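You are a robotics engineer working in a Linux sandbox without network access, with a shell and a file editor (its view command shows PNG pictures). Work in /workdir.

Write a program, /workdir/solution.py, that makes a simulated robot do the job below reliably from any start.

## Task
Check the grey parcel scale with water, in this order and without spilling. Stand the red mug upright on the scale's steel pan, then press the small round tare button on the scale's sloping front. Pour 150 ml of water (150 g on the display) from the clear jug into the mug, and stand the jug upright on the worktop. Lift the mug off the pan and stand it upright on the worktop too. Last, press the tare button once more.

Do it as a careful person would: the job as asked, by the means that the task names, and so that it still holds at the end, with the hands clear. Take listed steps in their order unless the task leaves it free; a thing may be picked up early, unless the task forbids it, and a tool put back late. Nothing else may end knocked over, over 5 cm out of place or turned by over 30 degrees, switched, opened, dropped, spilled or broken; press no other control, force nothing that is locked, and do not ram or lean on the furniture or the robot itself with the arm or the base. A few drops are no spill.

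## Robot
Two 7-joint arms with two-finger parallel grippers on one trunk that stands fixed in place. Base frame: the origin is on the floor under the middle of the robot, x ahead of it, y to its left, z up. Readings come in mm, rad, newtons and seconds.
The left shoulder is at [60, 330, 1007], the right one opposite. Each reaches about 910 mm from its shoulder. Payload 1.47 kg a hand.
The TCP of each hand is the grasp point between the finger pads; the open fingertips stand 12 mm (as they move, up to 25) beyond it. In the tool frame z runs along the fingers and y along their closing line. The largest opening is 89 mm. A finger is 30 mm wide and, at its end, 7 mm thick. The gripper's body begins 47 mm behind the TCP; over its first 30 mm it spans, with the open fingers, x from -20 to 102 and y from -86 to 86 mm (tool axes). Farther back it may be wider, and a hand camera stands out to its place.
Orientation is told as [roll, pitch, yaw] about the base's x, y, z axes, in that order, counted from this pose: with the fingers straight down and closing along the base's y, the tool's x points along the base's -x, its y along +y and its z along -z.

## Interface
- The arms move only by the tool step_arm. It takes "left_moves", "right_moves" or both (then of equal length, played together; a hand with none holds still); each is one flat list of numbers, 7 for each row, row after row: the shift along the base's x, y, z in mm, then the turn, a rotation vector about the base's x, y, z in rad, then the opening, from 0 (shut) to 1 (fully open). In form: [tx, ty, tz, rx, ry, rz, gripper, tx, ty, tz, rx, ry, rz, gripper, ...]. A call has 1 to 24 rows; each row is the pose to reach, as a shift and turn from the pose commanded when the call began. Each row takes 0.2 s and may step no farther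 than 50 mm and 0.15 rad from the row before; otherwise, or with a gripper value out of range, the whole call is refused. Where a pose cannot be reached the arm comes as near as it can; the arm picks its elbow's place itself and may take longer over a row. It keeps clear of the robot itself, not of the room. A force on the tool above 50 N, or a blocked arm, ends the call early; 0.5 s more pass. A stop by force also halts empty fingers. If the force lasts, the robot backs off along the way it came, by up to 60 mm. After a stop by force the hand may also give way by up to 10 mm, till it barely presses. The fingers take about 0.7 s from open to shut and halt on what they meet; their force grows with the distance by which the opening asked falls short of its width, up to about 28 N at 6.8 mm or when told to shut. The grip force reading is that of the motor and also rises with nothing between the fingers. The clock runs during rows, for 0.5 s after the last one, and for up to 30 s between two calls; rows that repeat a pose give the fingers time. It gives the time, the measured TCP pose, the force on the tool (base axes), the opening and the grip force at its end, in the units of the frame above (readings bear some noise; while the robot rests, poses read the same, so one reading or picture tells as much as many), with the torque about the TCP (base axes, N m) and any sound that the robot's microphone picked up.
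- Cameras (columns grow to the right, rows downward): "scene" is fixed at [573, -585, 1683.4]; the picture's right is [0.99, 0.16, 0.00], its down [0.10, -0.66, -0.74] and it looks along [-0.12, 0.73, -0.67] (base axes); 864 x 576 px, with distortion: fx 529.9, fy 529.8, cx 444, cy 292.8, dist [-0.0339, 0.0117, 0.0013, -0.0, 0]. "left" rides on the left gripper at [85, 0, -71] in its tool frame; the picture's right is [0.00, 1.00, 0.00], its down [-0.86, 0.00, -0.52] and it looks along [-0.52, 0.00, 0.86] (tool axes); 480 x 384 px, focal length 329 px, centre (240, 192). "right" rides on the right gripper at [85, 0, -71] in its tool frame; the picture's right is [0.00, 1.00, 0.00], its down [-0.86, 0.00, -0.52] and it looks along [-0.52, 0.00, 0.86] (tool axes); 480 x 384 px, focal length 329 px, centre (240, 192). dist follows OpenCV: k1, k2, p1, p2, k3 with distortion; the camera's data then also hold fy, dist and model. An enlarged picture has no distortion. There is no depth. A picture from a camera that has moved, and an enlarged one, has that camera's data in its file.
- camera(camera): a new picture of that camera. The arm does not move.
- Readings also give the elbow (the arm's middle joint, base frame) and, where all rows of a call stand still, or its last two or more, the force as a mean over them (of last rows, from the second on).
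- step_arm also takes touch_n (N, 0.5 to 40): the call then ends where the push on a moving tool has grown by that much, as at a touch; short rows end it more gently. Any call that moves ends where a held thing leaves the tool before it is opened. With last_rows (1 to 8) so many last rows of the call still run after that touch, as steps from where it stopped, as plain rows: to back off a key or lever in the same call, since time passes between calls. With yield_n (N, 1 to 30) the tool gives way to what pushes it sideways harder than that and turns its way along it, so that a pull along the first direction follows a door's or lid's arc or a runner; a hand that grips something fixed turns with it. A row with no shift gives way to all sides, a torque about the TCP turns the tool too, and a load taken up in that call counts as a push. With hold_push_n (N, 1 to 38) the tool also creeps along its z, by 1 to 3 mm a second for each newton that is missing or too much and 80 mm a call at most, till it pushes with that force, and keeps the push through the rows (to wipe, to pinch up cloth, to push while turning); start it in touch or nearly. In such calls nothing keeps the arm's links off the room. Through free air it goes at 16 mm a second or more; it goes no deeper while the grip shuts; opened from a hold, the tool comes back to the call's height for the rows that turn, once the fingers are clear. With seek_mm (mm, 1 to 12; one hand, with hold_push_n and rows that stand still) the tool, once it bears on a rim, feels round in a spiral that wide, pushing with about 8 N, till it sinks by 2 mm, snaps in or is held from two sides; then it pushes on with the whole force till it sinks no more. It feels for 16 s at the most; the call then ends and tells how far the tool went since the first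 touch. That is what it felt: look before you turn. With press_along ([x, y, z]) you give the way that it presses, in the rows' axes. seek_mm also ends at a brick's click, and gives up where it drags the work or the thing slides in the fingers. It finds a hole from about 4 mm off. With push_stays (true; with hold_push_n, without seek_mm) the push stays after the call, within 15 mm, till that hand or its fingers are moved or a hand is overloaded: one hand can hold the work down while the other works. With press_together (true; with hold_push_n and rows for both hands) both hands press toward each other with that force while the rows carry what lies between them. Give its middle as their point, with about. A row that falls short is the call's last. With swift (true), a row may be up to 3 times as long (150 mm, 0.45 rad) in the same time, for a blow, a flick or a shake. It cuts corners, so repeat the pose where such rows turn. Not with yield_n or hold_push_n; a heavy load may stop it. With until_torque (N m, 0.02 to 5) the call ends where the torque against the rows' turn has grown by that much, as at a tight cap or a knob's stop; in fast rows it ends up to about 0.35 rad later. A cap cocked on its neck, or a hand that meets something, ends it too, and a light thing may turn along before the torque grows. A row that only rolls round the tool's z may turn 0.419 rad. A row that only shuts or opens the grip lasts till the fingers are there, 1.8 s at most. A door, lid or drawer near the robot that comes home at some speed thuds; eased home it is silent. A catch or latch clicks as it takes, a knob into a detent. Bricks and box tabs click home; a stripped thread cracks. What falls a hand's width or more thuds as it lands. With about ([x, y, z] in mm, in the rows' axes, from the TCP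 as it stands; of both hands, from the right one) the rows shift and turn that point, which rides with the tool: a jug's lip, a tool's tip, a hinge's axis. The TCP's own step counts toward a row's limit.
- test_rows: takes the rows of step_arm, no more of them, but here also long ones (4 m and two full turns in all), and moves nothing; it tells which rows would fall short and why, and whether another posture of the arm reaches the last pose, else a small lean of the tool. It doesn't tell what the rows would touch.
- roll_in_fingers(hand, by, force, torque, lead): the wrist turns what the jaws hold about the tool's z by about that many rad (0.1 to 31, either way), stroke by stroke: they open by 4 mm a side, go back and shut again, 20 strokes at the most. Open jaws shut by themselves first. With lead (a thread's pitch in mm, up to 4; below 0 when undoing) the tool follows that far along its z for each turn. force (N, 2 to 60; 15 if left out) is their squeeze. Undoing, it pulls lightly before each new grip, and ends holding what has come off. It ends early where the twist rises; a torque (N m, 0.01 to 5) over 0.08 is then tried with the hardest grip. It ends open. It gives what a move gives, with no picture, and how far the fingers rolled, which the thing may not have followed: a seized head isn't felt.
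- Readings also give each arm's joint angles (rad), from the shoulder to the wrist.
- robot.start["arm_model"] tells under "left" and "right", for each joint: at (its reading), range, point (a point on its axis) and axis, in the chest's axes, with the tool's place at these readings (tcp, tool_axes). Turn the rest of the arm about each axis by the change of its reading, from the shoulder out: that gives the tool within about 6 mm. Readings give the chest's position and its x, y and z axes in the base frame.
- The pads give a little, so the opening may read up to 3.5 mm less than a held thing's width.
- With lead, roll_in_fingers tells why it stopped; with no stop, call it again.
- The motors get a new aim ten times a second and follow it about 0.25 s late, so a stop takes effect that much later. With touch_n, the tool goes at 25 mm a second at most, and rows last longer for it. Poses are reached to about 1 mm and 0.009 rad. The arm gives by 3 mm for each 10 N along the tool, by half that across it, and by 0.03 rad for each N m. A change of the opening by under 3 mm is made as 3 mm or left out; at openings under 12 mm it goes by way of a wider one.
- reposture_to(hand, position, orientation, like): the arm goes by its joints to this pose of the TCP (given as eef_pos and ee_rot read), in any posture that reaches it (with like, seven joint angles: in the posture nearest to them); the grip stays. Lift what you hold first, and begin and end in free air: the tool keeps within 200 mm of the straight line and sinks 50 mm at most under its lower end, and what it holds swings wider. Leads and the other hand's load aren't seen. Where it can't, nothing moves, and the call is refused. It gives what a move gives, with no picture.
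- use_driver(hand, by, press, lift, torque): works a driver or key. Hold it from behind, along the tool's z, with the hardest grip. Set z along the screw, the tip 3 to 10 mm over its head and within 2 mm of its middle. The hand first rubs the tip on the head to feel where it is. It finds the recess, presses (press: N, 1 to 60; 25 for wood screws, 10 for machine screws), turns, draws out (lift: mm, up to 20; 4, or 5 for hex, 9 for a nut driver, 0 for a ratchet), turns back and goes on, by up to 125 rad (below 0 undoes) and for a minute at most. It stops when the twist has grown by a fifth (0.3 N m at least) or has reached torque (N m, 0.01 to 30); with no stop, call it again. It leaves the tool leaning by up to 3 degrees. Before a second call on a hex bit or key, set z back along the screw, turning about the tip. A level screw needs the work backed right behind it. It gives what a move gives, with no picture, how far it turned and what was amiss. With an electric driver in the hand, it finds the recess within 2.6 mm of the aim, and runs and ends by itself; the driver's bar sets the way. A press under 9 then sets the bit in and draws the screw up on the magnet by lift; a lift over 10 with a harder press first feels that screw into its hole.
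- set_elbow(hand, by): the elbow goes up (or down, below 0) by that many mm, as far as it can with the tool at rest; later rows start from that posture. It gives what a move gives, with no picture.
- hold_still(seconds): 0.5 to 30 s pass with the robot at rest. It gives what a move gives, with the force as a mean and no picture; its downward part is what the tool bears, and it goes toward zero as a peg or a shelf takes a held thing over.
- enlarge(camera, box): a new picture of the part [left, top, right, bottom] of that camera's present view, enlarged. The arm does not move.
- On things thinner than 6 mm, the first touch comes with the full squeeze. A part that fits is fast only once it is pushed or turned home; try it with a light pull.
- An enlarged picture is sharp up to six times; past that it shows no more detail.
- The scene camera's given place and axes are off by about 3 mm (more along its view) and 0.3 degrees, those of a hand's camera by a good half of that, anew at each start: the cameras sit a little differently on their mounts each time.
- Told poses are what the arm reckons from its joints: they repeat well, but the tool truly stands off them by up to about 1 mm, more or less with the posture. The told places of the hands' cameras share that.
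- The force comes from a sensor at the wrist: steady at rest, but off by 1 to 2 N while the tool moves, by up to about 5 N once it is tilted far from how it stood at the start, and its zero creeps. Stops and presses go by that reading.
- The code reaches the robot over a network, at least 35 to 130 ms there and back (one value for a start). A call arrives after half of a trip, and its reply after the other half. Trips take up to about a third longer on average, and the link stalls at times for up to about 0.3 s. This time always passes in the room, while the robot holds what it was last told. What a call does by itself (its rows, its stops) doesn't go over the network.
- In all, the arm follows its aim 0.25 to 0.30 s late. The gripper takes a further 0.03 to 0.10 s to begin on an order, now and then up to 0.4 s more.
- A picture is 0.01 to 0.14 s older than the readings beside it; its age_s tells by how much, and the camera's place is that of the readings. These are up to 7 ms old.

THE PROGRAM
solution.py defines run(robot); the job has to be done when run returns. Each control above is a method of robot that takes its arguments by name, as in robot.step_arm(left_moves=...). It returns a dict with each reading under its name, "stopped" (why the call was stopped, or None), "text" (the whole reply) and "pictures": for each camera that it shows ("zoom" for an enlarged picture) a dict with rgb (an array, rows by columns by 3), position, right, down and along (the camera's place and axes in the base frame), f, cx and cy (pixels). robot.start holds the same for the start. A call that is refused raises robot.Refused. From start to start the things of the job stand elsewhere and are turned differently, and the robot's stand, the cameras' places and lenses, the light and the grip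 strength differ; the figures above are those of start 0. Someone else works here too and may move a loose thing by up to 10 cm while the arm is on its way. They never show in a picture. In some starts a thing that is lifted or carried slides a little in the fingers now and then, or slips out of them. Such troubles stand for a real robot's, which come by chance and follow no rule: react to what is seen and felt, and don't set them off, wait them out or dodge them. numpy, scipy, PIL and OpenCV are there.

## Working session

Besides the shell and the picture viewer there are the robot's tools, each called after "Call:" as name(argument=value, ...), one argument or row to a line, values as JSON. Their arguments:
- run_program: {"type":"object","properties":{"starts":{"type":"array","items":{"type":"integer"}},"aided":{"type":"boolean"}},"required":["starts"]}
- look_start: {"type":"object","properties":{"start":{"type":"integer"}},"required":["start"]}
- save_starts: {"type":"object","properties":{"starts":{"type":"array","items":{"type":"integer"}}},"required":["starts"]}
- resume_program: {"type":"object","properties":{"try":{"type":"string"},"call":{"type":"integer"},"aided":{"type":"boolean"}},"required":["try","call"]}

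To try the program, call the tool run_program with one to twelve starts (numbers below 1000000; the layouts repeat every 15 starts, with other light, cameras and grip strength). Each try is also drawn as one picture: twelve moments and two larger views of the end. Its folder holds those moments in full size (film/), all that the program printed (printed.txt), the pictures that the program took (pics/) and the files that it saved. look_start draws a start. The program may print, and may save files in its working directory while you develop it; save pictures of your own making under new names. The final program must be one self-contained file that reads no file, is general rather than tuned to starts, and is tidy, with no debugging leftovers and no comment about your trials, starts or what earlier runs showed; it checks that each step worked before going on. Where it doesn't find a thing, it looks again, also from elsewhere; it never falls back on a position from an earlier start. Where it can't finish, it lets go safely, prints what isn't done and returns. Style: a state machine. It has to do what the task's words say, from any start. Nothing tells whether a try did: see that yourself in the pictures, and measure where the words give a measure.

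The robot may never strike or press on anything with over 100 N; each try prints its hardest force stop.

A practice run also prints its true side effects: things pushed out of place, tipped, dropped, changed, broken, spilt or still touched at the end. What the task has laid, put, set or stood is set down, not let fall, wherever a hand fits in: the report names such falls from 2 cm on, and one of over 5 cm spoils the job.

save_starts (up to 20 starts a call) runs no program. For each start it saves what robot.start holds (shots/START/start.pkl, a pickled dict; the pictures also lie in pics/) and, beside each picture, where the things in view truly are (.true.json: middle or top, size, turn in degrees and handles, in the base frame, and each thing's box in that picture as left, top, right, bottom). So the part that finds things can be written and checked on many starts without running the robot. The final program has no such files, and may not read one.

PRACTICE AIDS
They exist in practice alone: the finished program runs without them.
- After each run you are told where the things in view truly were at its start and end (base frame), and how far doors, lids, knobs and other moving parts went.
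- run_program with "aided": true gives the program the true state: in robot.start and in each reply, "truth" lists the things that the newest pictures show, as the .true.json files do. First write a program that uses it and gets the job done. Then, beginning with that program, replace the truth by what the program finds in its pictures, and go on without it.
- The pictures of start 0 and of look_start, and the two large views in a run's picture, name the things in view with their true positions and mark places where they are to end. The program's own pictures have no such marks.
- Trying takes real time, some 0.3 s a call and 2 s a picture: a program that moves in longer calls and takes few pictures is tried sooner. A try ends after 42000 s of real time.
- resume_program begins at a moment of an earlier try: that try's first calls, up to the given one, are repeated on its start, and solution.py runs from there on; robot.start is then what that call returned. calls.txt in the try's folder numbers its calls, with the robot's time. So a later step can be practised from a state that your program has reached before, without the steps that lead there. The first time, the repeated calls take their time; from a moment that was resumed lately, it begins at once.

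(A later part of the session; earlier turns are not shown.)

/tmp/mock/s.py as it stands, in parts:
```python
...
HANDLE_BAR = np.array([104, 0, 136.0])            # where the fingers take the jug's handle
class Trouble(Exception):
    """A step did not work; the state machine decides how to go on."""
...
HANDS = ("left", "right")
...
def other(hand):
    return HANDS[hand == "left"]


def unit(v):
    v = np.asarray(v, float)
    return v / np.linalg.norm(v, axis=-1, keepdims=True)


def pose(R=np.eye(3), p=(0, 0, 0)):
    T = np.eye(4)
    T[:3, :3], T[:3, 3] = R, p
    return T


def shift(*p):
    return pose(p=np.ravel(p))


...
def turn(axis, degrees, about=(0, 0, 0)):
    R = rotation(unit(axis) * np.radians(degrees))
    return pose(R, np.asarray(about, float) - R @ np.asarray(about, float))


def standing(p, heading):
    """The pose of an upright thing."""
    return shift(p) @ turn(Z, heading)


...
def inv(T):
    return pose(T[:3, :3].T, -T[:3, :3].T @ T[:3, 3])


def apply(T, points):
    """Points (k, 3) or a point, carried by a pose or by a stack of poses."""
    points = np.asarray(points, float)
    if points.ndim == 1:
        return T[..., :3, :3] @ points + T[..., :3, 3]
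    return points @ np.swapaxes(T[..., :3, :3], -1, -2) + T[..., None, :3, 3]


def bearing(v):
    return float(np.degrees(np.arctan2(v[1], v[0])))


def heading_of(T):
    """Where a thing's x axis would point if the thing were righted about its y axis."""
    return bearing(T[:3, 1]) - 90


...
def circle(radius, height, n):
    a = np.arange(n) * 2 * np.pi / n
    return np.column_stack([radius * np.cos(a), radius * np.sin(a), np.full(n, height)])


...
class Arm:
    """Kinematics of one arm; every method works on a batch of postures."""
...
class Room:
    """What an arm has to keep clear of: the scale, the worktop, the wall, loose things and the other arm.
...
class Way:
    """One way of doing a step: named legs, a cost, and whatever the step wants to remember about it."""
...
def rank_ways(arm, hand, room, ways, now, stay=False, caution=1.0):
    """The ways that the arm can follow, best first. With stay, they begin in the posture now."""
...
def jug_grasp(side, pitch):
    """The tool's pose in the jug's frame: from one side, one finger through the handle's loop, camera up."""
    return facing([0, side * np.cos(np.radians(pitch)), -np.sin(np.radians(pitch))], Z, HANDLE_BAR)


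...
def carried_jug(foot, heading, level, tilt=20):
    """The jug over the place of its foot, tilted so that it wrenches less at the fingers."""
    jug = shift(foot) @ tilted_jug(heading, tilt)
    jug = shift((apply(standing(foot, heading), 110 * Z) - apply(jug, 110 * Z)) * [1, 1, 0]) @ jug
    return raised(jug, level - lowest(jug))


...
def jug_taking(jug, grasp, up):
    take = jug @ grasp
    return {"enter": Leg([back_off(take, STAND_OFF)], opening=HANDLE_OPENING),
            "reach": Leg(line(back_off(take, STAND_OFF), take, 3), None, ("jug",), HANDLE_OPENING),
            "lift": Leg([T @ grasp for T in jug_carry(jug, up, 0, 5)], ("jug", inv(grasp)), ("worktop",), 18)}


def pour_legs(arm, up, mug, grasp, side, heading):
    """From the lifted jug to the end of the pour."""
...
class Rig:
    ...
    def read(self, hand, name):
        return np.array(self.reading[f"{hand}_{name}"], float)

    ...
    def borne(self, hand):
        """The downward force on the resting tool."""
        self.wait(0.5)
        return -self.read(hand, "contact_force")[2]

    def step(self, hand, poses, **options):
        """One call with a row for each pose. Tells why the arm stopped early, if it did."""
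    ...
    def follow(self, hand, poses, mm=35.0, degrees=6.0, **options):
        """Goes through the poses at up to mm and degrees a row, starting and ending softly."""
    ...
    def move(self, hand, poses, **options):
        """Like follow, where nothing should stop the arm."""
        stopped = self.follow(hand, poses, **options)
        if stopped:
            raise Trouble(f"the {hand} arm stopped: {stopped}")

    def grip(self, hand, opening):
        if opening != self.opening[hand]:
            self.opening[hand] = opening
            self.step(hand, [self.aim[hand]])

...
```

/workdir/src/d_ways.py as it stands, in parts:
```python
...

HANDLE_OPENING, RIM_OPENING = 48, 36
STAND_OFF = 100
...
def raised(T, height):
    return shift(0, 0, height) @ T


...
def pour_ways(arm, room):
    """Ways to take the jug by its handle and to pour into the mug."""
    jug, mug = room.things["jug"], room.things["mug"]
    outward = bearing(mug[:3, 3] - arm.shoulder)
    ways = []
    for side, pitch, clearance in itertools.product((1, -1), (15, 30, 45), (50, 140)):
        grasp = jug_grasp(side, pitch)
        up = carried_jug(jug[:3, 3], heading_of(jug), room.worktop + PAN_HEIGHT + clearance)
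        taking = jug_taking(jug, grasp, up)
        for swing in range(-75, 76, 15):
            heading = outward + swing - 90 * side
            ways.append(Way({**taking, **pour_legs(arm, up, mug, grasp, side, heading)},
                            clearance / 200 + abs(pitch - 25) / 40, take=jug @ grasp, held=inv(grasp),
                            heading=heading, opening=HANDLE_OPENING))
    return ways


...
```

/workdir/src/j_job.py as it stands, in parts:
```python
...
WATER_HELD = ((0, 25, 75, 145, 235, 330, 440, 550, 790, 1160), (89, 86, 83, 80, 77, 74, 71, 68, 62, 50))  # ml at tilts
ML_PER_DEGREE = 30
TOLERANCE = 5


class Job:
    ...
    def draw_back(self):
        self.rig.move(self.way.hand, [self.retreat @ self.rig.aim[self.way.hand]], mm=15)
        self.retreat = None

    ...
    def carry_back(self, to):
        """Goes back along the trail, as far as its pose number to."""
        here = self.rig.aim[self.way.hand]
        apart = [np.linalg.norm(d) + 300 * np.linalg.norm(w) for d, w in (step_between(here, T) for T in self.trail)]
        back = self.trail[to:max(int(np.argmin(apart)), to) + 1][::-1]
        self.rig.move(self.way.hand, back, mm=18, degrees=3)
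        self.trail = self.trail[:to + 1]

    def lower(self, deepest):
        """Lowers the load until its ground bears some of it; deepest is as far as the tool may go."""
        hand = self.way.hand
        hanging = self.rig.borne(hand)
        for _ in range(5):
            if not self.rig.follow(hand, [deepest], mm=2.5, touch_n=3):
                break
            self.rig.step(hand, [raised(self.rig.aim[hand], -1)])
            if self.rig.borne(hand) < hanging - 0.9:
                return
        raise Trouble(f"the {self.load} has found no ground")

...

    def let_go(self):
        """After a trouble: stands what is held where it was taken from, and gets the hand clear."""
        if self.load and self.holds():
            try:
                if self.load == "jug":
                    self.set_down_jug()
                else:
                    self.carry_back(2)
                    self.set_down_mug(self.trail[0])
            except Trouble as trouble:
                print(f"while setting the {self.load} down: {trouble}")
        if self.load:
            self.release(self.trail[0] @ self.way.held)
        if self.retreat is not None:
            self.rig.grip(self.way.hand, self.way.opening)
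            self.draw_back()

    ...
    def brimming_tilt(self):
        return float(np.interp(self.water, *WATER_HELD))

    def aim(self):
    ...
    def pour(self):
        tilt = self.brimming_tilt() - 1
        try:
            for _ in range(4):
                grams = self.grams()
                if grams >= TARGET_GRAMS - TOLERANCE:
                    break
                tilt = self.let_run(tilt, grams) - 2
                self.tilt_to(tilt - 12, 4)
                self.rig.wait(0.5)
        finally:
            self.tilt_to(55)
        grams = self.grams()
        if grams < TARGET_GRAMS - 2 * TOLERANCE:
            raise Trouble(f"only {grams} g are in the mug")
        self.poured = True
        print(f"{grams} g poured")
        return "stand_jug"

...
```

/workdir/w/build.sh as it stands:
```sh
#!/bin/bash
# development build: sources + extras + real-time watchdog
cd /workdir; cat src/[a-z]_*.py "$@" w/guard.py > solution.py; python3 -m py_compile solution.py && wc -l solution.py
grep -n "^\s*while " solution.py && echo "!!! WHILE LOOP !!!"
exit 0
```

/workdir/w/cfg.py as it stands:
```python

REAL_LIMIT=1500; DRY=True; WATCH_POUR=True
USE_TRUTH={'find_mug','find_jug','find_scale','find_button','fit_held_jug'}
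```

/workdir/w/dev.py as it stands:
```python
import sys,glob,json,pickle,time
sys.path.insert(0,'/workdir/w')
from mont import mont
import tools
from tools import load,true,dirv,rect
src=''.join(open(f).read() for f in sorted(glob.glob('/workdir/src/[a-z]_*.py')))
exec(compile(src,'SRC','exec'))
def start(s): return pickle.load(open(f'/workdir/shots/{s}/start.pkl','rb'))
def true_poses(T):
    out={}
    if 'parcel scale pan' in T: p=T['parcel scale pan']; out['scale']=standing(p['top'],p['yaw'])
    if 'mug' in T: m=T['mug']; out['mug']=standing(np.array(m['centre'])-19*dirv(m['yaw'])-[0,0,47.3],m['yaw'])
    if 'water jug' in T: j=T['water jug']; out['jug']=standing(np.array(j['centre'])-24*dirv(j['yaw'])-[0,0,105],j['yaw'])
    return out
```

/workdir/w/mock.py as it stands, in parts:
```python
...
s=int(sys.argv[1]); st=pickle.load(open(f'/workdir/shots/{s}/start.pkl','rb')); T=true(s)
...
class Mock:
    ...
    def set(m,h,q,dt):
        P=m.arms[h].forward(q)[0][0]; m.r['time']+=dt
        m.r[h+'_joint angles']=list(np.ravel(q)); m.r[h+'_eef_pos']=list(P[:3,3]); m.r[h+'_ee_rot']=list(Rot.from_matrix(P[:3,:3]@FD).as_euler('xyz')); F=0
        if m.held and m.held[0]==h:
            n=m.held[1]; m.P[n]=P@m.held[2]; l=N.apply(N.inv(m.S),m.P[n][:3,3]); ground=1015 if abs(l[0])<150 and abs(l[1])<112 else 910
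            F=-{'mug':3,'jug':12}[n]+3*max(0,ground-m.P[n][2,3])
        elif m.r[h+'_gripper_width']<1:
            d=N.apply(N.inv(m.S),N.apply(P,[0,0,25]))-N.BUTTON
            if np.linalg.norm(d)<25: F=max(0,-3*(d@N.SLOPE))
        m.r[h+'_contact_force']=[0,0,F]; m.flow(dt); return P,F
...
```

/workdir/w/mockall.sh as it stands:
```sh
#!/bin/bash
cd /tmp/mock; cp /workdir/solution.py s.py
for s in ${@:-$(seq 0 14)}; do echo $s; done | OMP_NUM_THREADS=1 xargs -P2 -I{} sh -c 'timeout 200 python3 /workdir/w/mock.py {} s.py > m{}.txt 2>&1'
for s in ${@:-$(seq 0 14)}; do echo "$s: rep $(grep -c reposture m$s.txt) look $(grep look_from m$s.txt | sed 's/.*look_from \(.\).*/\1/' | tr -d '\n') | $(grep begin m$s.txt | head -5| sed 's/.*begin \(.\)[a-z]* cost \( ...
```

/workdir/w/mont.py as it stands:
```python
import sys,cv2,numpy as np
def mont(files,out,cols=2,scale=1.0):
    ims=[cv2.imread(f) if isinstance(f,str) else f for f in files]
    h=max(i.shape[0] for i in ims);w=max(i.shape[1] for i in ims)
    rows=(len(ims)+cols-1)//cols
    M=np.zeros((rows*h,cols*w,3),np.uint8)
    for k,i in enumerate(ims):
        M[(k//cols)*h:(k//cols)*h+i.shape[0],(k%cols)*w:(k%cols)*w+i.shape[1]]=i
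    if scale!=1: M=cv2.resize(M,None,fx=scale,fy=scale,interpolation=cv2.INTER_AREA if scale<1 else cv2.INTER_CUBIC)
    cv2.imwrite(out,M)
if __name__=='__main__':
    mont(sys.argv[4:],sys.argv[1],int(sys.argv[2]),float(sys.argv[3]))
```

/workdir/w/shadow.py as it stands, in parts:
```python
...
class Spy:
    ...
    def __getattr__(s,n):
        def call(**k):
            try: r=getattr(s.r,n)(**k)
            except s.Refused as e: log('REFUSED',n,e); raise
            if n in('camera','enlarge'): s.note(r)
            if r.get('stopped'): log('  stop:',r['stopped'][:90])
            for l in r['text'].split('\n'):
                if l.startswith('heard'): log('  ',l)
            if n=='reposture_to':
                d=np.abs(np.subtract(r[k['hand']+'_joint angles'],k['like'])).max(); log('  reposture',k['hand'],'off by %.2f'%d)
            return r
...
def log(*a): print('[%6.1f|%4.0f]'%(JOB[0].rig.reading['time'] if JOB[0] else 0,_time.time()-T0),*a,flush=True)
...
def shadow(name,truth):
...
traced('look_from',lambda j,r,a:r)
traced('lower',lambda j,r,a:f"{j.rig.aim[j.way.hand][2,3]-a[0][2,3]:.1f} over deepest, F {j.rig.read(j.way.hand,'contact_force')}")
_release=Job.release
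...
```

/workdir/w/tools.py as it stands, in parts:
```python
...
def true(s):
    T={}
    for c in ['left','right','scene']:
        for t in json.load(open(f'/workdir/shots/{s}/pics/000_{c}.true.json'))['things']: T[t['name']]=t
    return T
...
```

View /tmp/a.png

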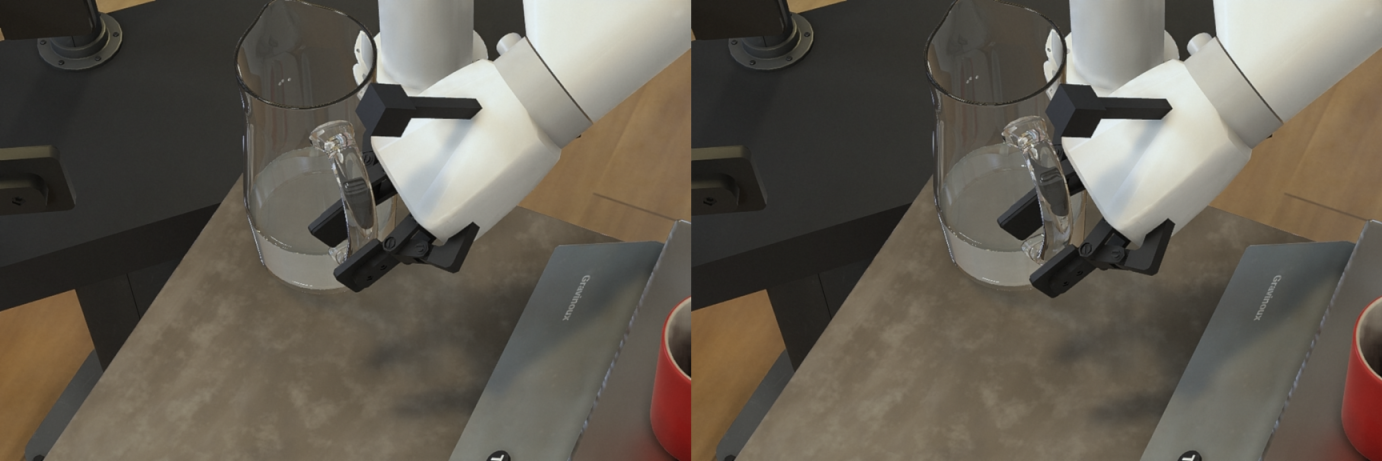

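```bash
cd /workdir; cat > w/ed.py <<'EOF'
def sub(f,a,b):
    f='/workdir/'+f; s=open(f).read(); assert s.count(a)==1,(f,a[:60],s.count(a)); open(f,'w').write(s.replace(a,b))
def between(f,a,b,new):
    f='/workdir/'+f; s=open(f).read(); assert s.count(a)==1,(f,a,s.count(a)); i=s.index(a); j=s.index(b,i+1) if b else len(s); open(f,'w').write(s[:i]+new+s[j:])
EOF
python3 - <<'EOF'
exec(open('/workdir/w/ed.py').read())
between('src/j_job.py','    def lower(self, deepest):','    def let_go(self):','''    def lower(self, rest, sag=0):
        """Lowers the load to about the tool pose rest, till the ground bears it; it is tipped back by its sag."""
        hand, height, share = self.way.hand, 26, 1.0

        def tool():
            return raised(rest @ self.way.held @ turn(Y, sag * share, HANDLE_BAR) @ inv(self.way.held), height)

        self.rig.move(hand, [raised(tool(), 14)], mm=10, degrees=2)
        weight = max(self.rig.borne(hand) - self.unladen, 2.0)
        for height in range(38, -25, -2):
            if self.rig.step(hand, [tool()]):
                break
            share = min(share, (-self.rig.read(hand, "contact_force")[2] - self.unladen) / weight)
            if share < 0.05:
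                return
        raise Trouble(f"the {self.load} has found no ground")

    def set_down_mug(self, put):
        self.lower(put)
        self.release(put)

    def set_down_jug(self):
        self.carry_back(2)
        self.lower(self.trail[0], JUG_SAG)
        self.release(self.trail[0])

    def release(self, rest):
        """Opens the fingers and draws them back: level out of the jug's handle, along the tool from the mug."""
        hand, name = self.way.hand, self.load
        self.things[name], self.load = rest @ self.way.held, None
        self.rig.grip(hand, LOOSE_OPENING if name == "jug" else self.way.opening)
        out = -unit(rest[:3, 2] * [1, 1, name == "mug"])
        self.retreat = shift(-STAND_OFF * rest[:3, 2] - 45 * out)
        clear = shift(45 * out) @ pose(rest[:3, :3], self.rig.aim[hand][:3, 3])
        for _ in range(6):
            free = self.rig.read(hand, "contact_force")
            if not self.rig.follow(hand, [clear], mm=5, touch_n=2.5):
                break
            push = self.rig.read(hand, "contact_force") - free
            aside = shift(3 * unit(push - out * (push @ out) - 0.3 * Z))
            self.rig.step(hand, [aside @ self.rig.aim[hand]])
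            clear = aside @ clear
        self.draw_back()

''')
sub('src/d_ways.py','HANDLE_OPENING, RIM_OPENING = 48, 36','HANDLE_OPENING, LOOSE_OPENING, RIM_OPENING = 44, 38, 36')
sub('src/d_ways.py','itertools.product((1, -1), (15, 30, 45), (50, 140))','itertools.product((1, -1), (4, 14, 24), (50, 140))')
sub('src/d_ways.py','abs(pitch - 25) / 40','abs(pitch - 12) / 12')
sub('src/j_job.py','ML_PER_DEGREE = 30\n','ML_PER_DEGREE = 30\nJUG_SAG = 13                        # degrees by which the upright jug sags in the fingers\n')
sub('src/j_job.py','self.release(self.trail[0] @ self.way.held)','self.release(self.trail[0])')
sub('src/j_job.py','tilt = self.brimming_tilt() - 1','tilt = self.brimming_tilt() - 3')
sub('w/shadow.py','''{j.rig.aim[j.way.hand][2,3]-a[0][2,3]:.1f} over deepest''','''{j.rig.aim[j.way.hand][2,3]-a[0][2,3]:.1f} over rest''')
sub('w/shadow.py',"log('  stop:',r['stopped'][:90])","log('  stop:',re.sub('the force on the tool changed.*','touch',r['stopped'])[:90])")
EOF
grep -n "height = 26\|height, share" src/j_job.py; w/build.sh w/cfg.py w/shadow.py; time w/mockall.sh
```

```text
222:        hand, height, share = self.way.hand, 26, 1.0
1551 solution.py
0: rep 0 look lll | l1.7o89p60 l2.6o0p73 l1.5o44p14 l2.2o89p72 l2.7o0p73  | standing the jug on the worktop: the jug has found no ground;while setting the jug down: the jug has found no ground;OK; 20 s, robot time 227;
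1: rep 3 look rrr | l2.1o89p72 l1.8o0p73 l2.1o44p14 l2.5o89p72 l1.9o0p73  | standing the jug on the worktop: the jug has found no ground;while setting the jug down: the jug has found no ground;OK; 18 s, robot time 243;
2: rep 5 look rlllrl | l3.2o89p72 l3.5o0p73 l2.1o44p14 l1.9o89p45 l3.8o0p48  | standing the jug on the worktop: the jug has found no ground;while setting the jug down: the jug has found no ground;OK; 20 s, robot time 249;
3: rep 2 look rll | l3.1o89p72 l5.4o0p85 l3.7o44p14 l3.8o89p72 l5.4o0p85  | standing the jug on the worktop: the jug has found no ground;while setting the jug down: the jug has found no ground;OK; 29 s, robot time 236;
4: rep 1 look rll | l1.4o89p60 l2.2o0p73 l1.3o44p14 l1.7o89p72 l2.2o0p67  | standing the jug on the worktop: the jug has found no ground;while setting the jug down: the jug has found no ground;OK; 22 s, robot time 227;
5: rep 0 look rll | l1.5o89p45 l3.7o0p51 l1.7o44p14 l1.8o89p45 l3.8o0p51  | standing the jug on the worktop: the jug has found no ground;while setting the jug down: the jug has found no ground;OK; 15 s, robot time 223;
6: rep 5 look llllrl | l1.5o89p72 l0.6o0p59 l3.5o44p24 l1.6o89p72 l0.8o0p59  | standing the jug on the worktop: the jug has found no ground;while setting the jug down: the jug has found no ground;OK; 21 s, robot time 253;
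7: rep 4 look lll | l1.9o89p72 l3.4o0p69 l1.5o44p14 l1.7o89p84 l3.3o0p69  | standing the jug on the worktop: the jug has found no ground;while setting the jug down: the jug has found no ground;OK; 21 s, robot time 234;
8: rep 3 look rrr | l2.0o89p72 l0.5o0p59 r3.4o44p14 l1.4o89p60 l0.6o0p59  | standing the jug on the worktop: the jug has found no ground;while setting the jug down: the jug has found no ground;OK; 22 s, robot time 240;
9: rep 3 look rlllrl | l1.7o89p60 l1.7o0p67 l3.6o44p14 l2.3o89p72 l1.7o0p59  | standing the jug on the worktop: the jug has found no ground;while setting the jug down: the jug has found no ground;OK; 23 s, robot time 258;
10: rep 0 look rrrrrrr | l1.5o89p60 l0.4o0p59  | taking the jug: neither arm has a way to pour;Not done: taking the jug, and the steps after it.; 12 s, robot time 105;
11: rep 0 look rlllll | l1.5o89p60 l1.6o0p67 r1.0o44p14 l1.3o89p45 l1.7o0p67  | standing the jug on the worktop: the jug has found no ground;while setting the jug down: the jug has found no ground;OK; 24 s, robot time 246;
12: rep 5 look rll | l1.7o89p60 l0.4o0p59 l3.0o44p14 l1.8o89p45 l0.2o0p59  | standing the jug on the worktop: the jug has found no ground;while setting the jug down: the jug has found no ground;OK; 19 s, robot time 229;
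13: rep 2 look rll | l3.7o36p60 l3.0o0p73 l1.1o44p14 l3.5o36p60 l2.9o0p85  | standing the jug on the worktop: the jug has found no ground;while setting the jug down: the jug has found no ground;OK; 56 s, robot time 223;
14: rep 3 look rlllrl | l3.7o36p60 l4.9o0p65 l1.0o44p14 l4.2o36p60 l5.0o0p65  | standing the jug on the worktop: the jug has found no ground;while setting the jug down: the jug has found no ground;OK; 28 s, robot time 242;
real	3m12.289s
user	5m26.751s
sys	0m23.324s
```

```bash
cd /workdir; python3 - <<'EOF'
exec(open('/workdir/w/ed.py').read())
sub('w/mock.py',"3*max(0,ground-m.P[n][2,3])","3*max(0,ground-N.apply(m.P[n],N.circle(45,0,12))[:,2].min())")
EOF
cat > w/t_jug.py <<'EOF'
import sys; sys.path.insert(0,'/workdir/w')
exec(open('/workdir/w/dev.py').read())
np.set_printoptions(precision=1,suppress=True,linewidth=200)
for s in map(int,sys.argv[1:]):
    st=start(s); P=true_poses(true(s)); S=P['scale']; S[2,3]=1015; jug=P['jug']
    arms={h:Arm(st,h) for h in HANDS}
    mug=standing(apply(S,[0,-40,0]),-90)
    out=[]
    for h in HANDS:
        room=Room(S,910,{'mug':mug,'jug':jug},arms[other(h)].column); now=np.array(st[h+'_joint angles'])
        for side in (1,-1):
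            row=''
            for pitch in (4,14,24,32,40):
                grasp=jug_grasp(side,pitch); up=carried_jug(jug[:3,3],heading_of(jug),1015+50)
                legs=jug_taking(jug,grasp,up)
                a=bool(rank_ways(arms[h],h,room,[Way({k:legs[k] for k in ('enter','reach')})],now))
                b=a and bool(rank_ways(arms[h],h,room,[Way(legs)],now))
                outward=bearing(mug[:3,3]-arms[h].shoulder)
                c=b and rank_ways(arms[h],h,room,[Way({**legs,**pour_legs(arms[h],up,mug,grasp,side,outward+sw-90*side)}) for sw in range(-75,76,15)],now)
                row+=' %4s'%('%.1f'%c[0].cost if c else 'lift' if b else 'take' if a else '-')
            out.append(f'{h[0]}{side:+d}{row}')
    print('%2d'%s,jug[:2,3],'%4.0f'%heading_of(jug),' | '.join(out),flush=True)
EOF
timeout 500 python3 w/t_jug.py $(seq 0 14)
```

```text
 0 [390.2 155.8] -195 l+1  1.8  0.6  0.6  0.7  0.8 | l-1  1.0  0.9  0.9  1.0  1.1 | r+1    -    -    -    -    - | r-1 lift lift lift lift lift
 1 [423.9  -2.7]   41 l+1    -    -    -    -    - | l-1 lift  1.7  1.4  1.4  1.6 | r+1 lift lift lift lift lift | r-1 lift    -    -    -    -
 2 [506.8 102.4] -162 l+1  1.7  1.4  1.1  1.0  1.1 | l-1    -    -    -    -    - | r+1    -    -    -    -    - | r-1 lift lift lift lift lift
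 3 [493.9  39.6]   54 l+1    -    -    -    -    - | l-1  3.4  1.8  1.6  2.0  2.0 | r+1    -    -    -    -    - | r-1 lift lift lift    -    -
 4 [370.1  95.4] -196 l+1  1.8  0.8  0.8  0.8  1.0 | l-1  1.1  1.1  1.0  1.1  1.2 | r+1    -    -    -    -    - | r-1  2.3  2.6 lift lift lift
 5 [569.4 182.9] -247 l+1    -    -    -    -    - | l-1  2.2  1.7  1.3  1.7  3.6 | r+1    -    -    -    -    - | r-1 lift lift lift lift lift
 6 [378.1 113.9]    5 l+1    -    -    -    -    - | l-1    -  1.5  0.7  1.0  0.9 | r+1 lift lift lift lift lift | r-1    -    -    -    -    -
 7 [355. 161.] -197 l+1  2.1  0.8  0.7  0.8  0.9 | l-1  1.2  1.2  1.1  1.0  1.1 | r+1    -    -    -    -    - | r-1  3.2 lift lift lift lift
 8 [408.  -30.3] -248 l+1    -    - take take take | l-1    -    -    -  1.3  1.4 | r+1    -    -    -    -    - | r-1    -  3.2  3.7 lift lift
 9 [291.7  92. ]   22 l+1    -    -    -    -    - | l-1  2.3  1.5  2.1  1.8  1.5 | r+1    - lift  2.3  3.3 lift | r-1    -    -    -    -    -
10 [393.   -5.5] -258 l+1    -    -    - take take | l-1    -    -    -  1.4  1.3 | r+1    -    -    -    -    - | r-1    -    -    - lift lift
11 [353.4 151.7] -148 l+1    -    - lift lift lift | l-1    -    -    - take take | r+1    -    -    -    -    - | r-1  0.5  0.5  0.6  0.7  1.1
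12 [428.1 114.8] -132 l+1    -  3.2 lift  2.9  1.8 | l-1    -    -    -    -    - | r+1    - lift lift lift take | r-1  1.5  2.4 lift lift lift
13 [454.6  16.6] -249 l+1    -    -    -    - take | l-1  1.5  0.9  1.2  1.1  1.5 | r+1    -    -    -    -    - | r-1  2.2  1.9  3.4 lift lift
14 [502.4  19.6] -220 l+1    -    -  2.2  1.3  2.7 | l-1  0.9  0.9  1.2  1.2  2.1 | r+1    -    -    -    -    - | r-1  3.4  2.6 lift lift lift
```

View /workdir/shots/10/pics/000_scene.png

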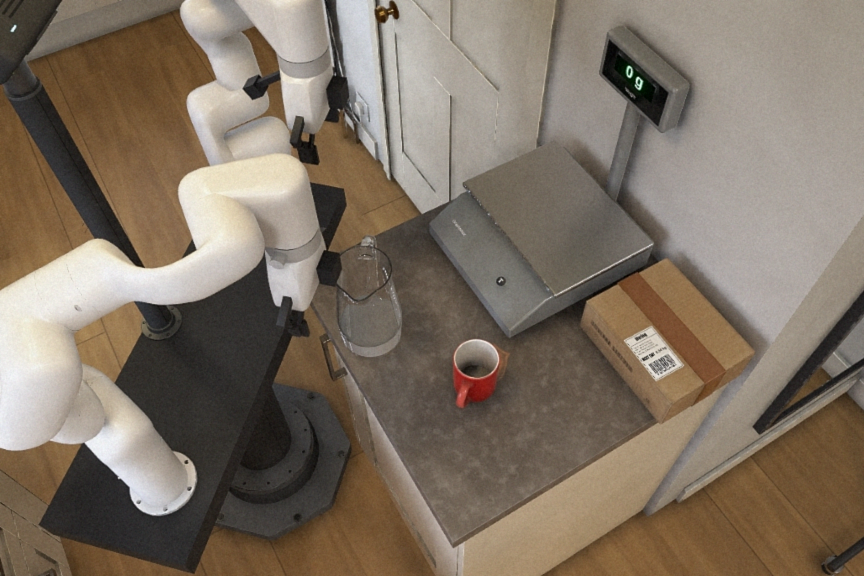

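```bash
cd /workdir; python3 - <<'EOF'
exec(open('/workdir/w/ed.py').read())
sub('src/d_ways.py','(4, 14, 24), (50, 140)','(4, 14, 23, 32), (50, 140)')
sub('src/j_job.py','height, share = self.way.hand, 26, 1.0','height, share = self.way.hand, 40, 1.0')
sub('src/j_job.py','self.rig.move(hand, [raised(tool(), 14)], mm=10, degrees=2)','self.rig.move(hand, [tool()], mm=10, degrees=2)')
sub('src/j_job.py','''for height in range(38, -25, -2):''','''for height in (*range(36, 18, -4), *range(18, -25, -2)):''')
sub('w/cfg.py','REAL_LIMIT=1500; DRY=True','REAL_LIMIT=3300; DRY=False')
EOF
w/build.sh w/cfg.py w/shadow.py; time w/mockall.sh 10 11 8 0
```

```text
1551 solution.py
10: rep 3 look rrr | l1.5o89p60 l0.4o0p59 l3.1o44p32 l1.5o89p60 l0.4o0p59  | 145 g poured;OK; 21 s, robot time 207;
11: rep 3 look rlllll | l1.5o89p60 l1.6o0p67 r1.0o44p14 l1.2o89p60 l1.4o0p59  | 145 g poured;OK; 25 s, robot time 220;
8: rep 3 look rrr | l2.0o89p72 l0.5o0p59 l3.3o44p32 l1.6o89p60 l0.5o0p59  | 145 g poured;OK; 21 s, robot time 206;
0: rep 1 look lll | l1.7o89p60 l2.6o0p73 l1.6o44p14 l2.3o89p72 l2.7o0p73  | 145 g poured;OK; 20 s, robot time 196;
real	0m46.581s
user	1m23.086s
sys	0m4.978s
```

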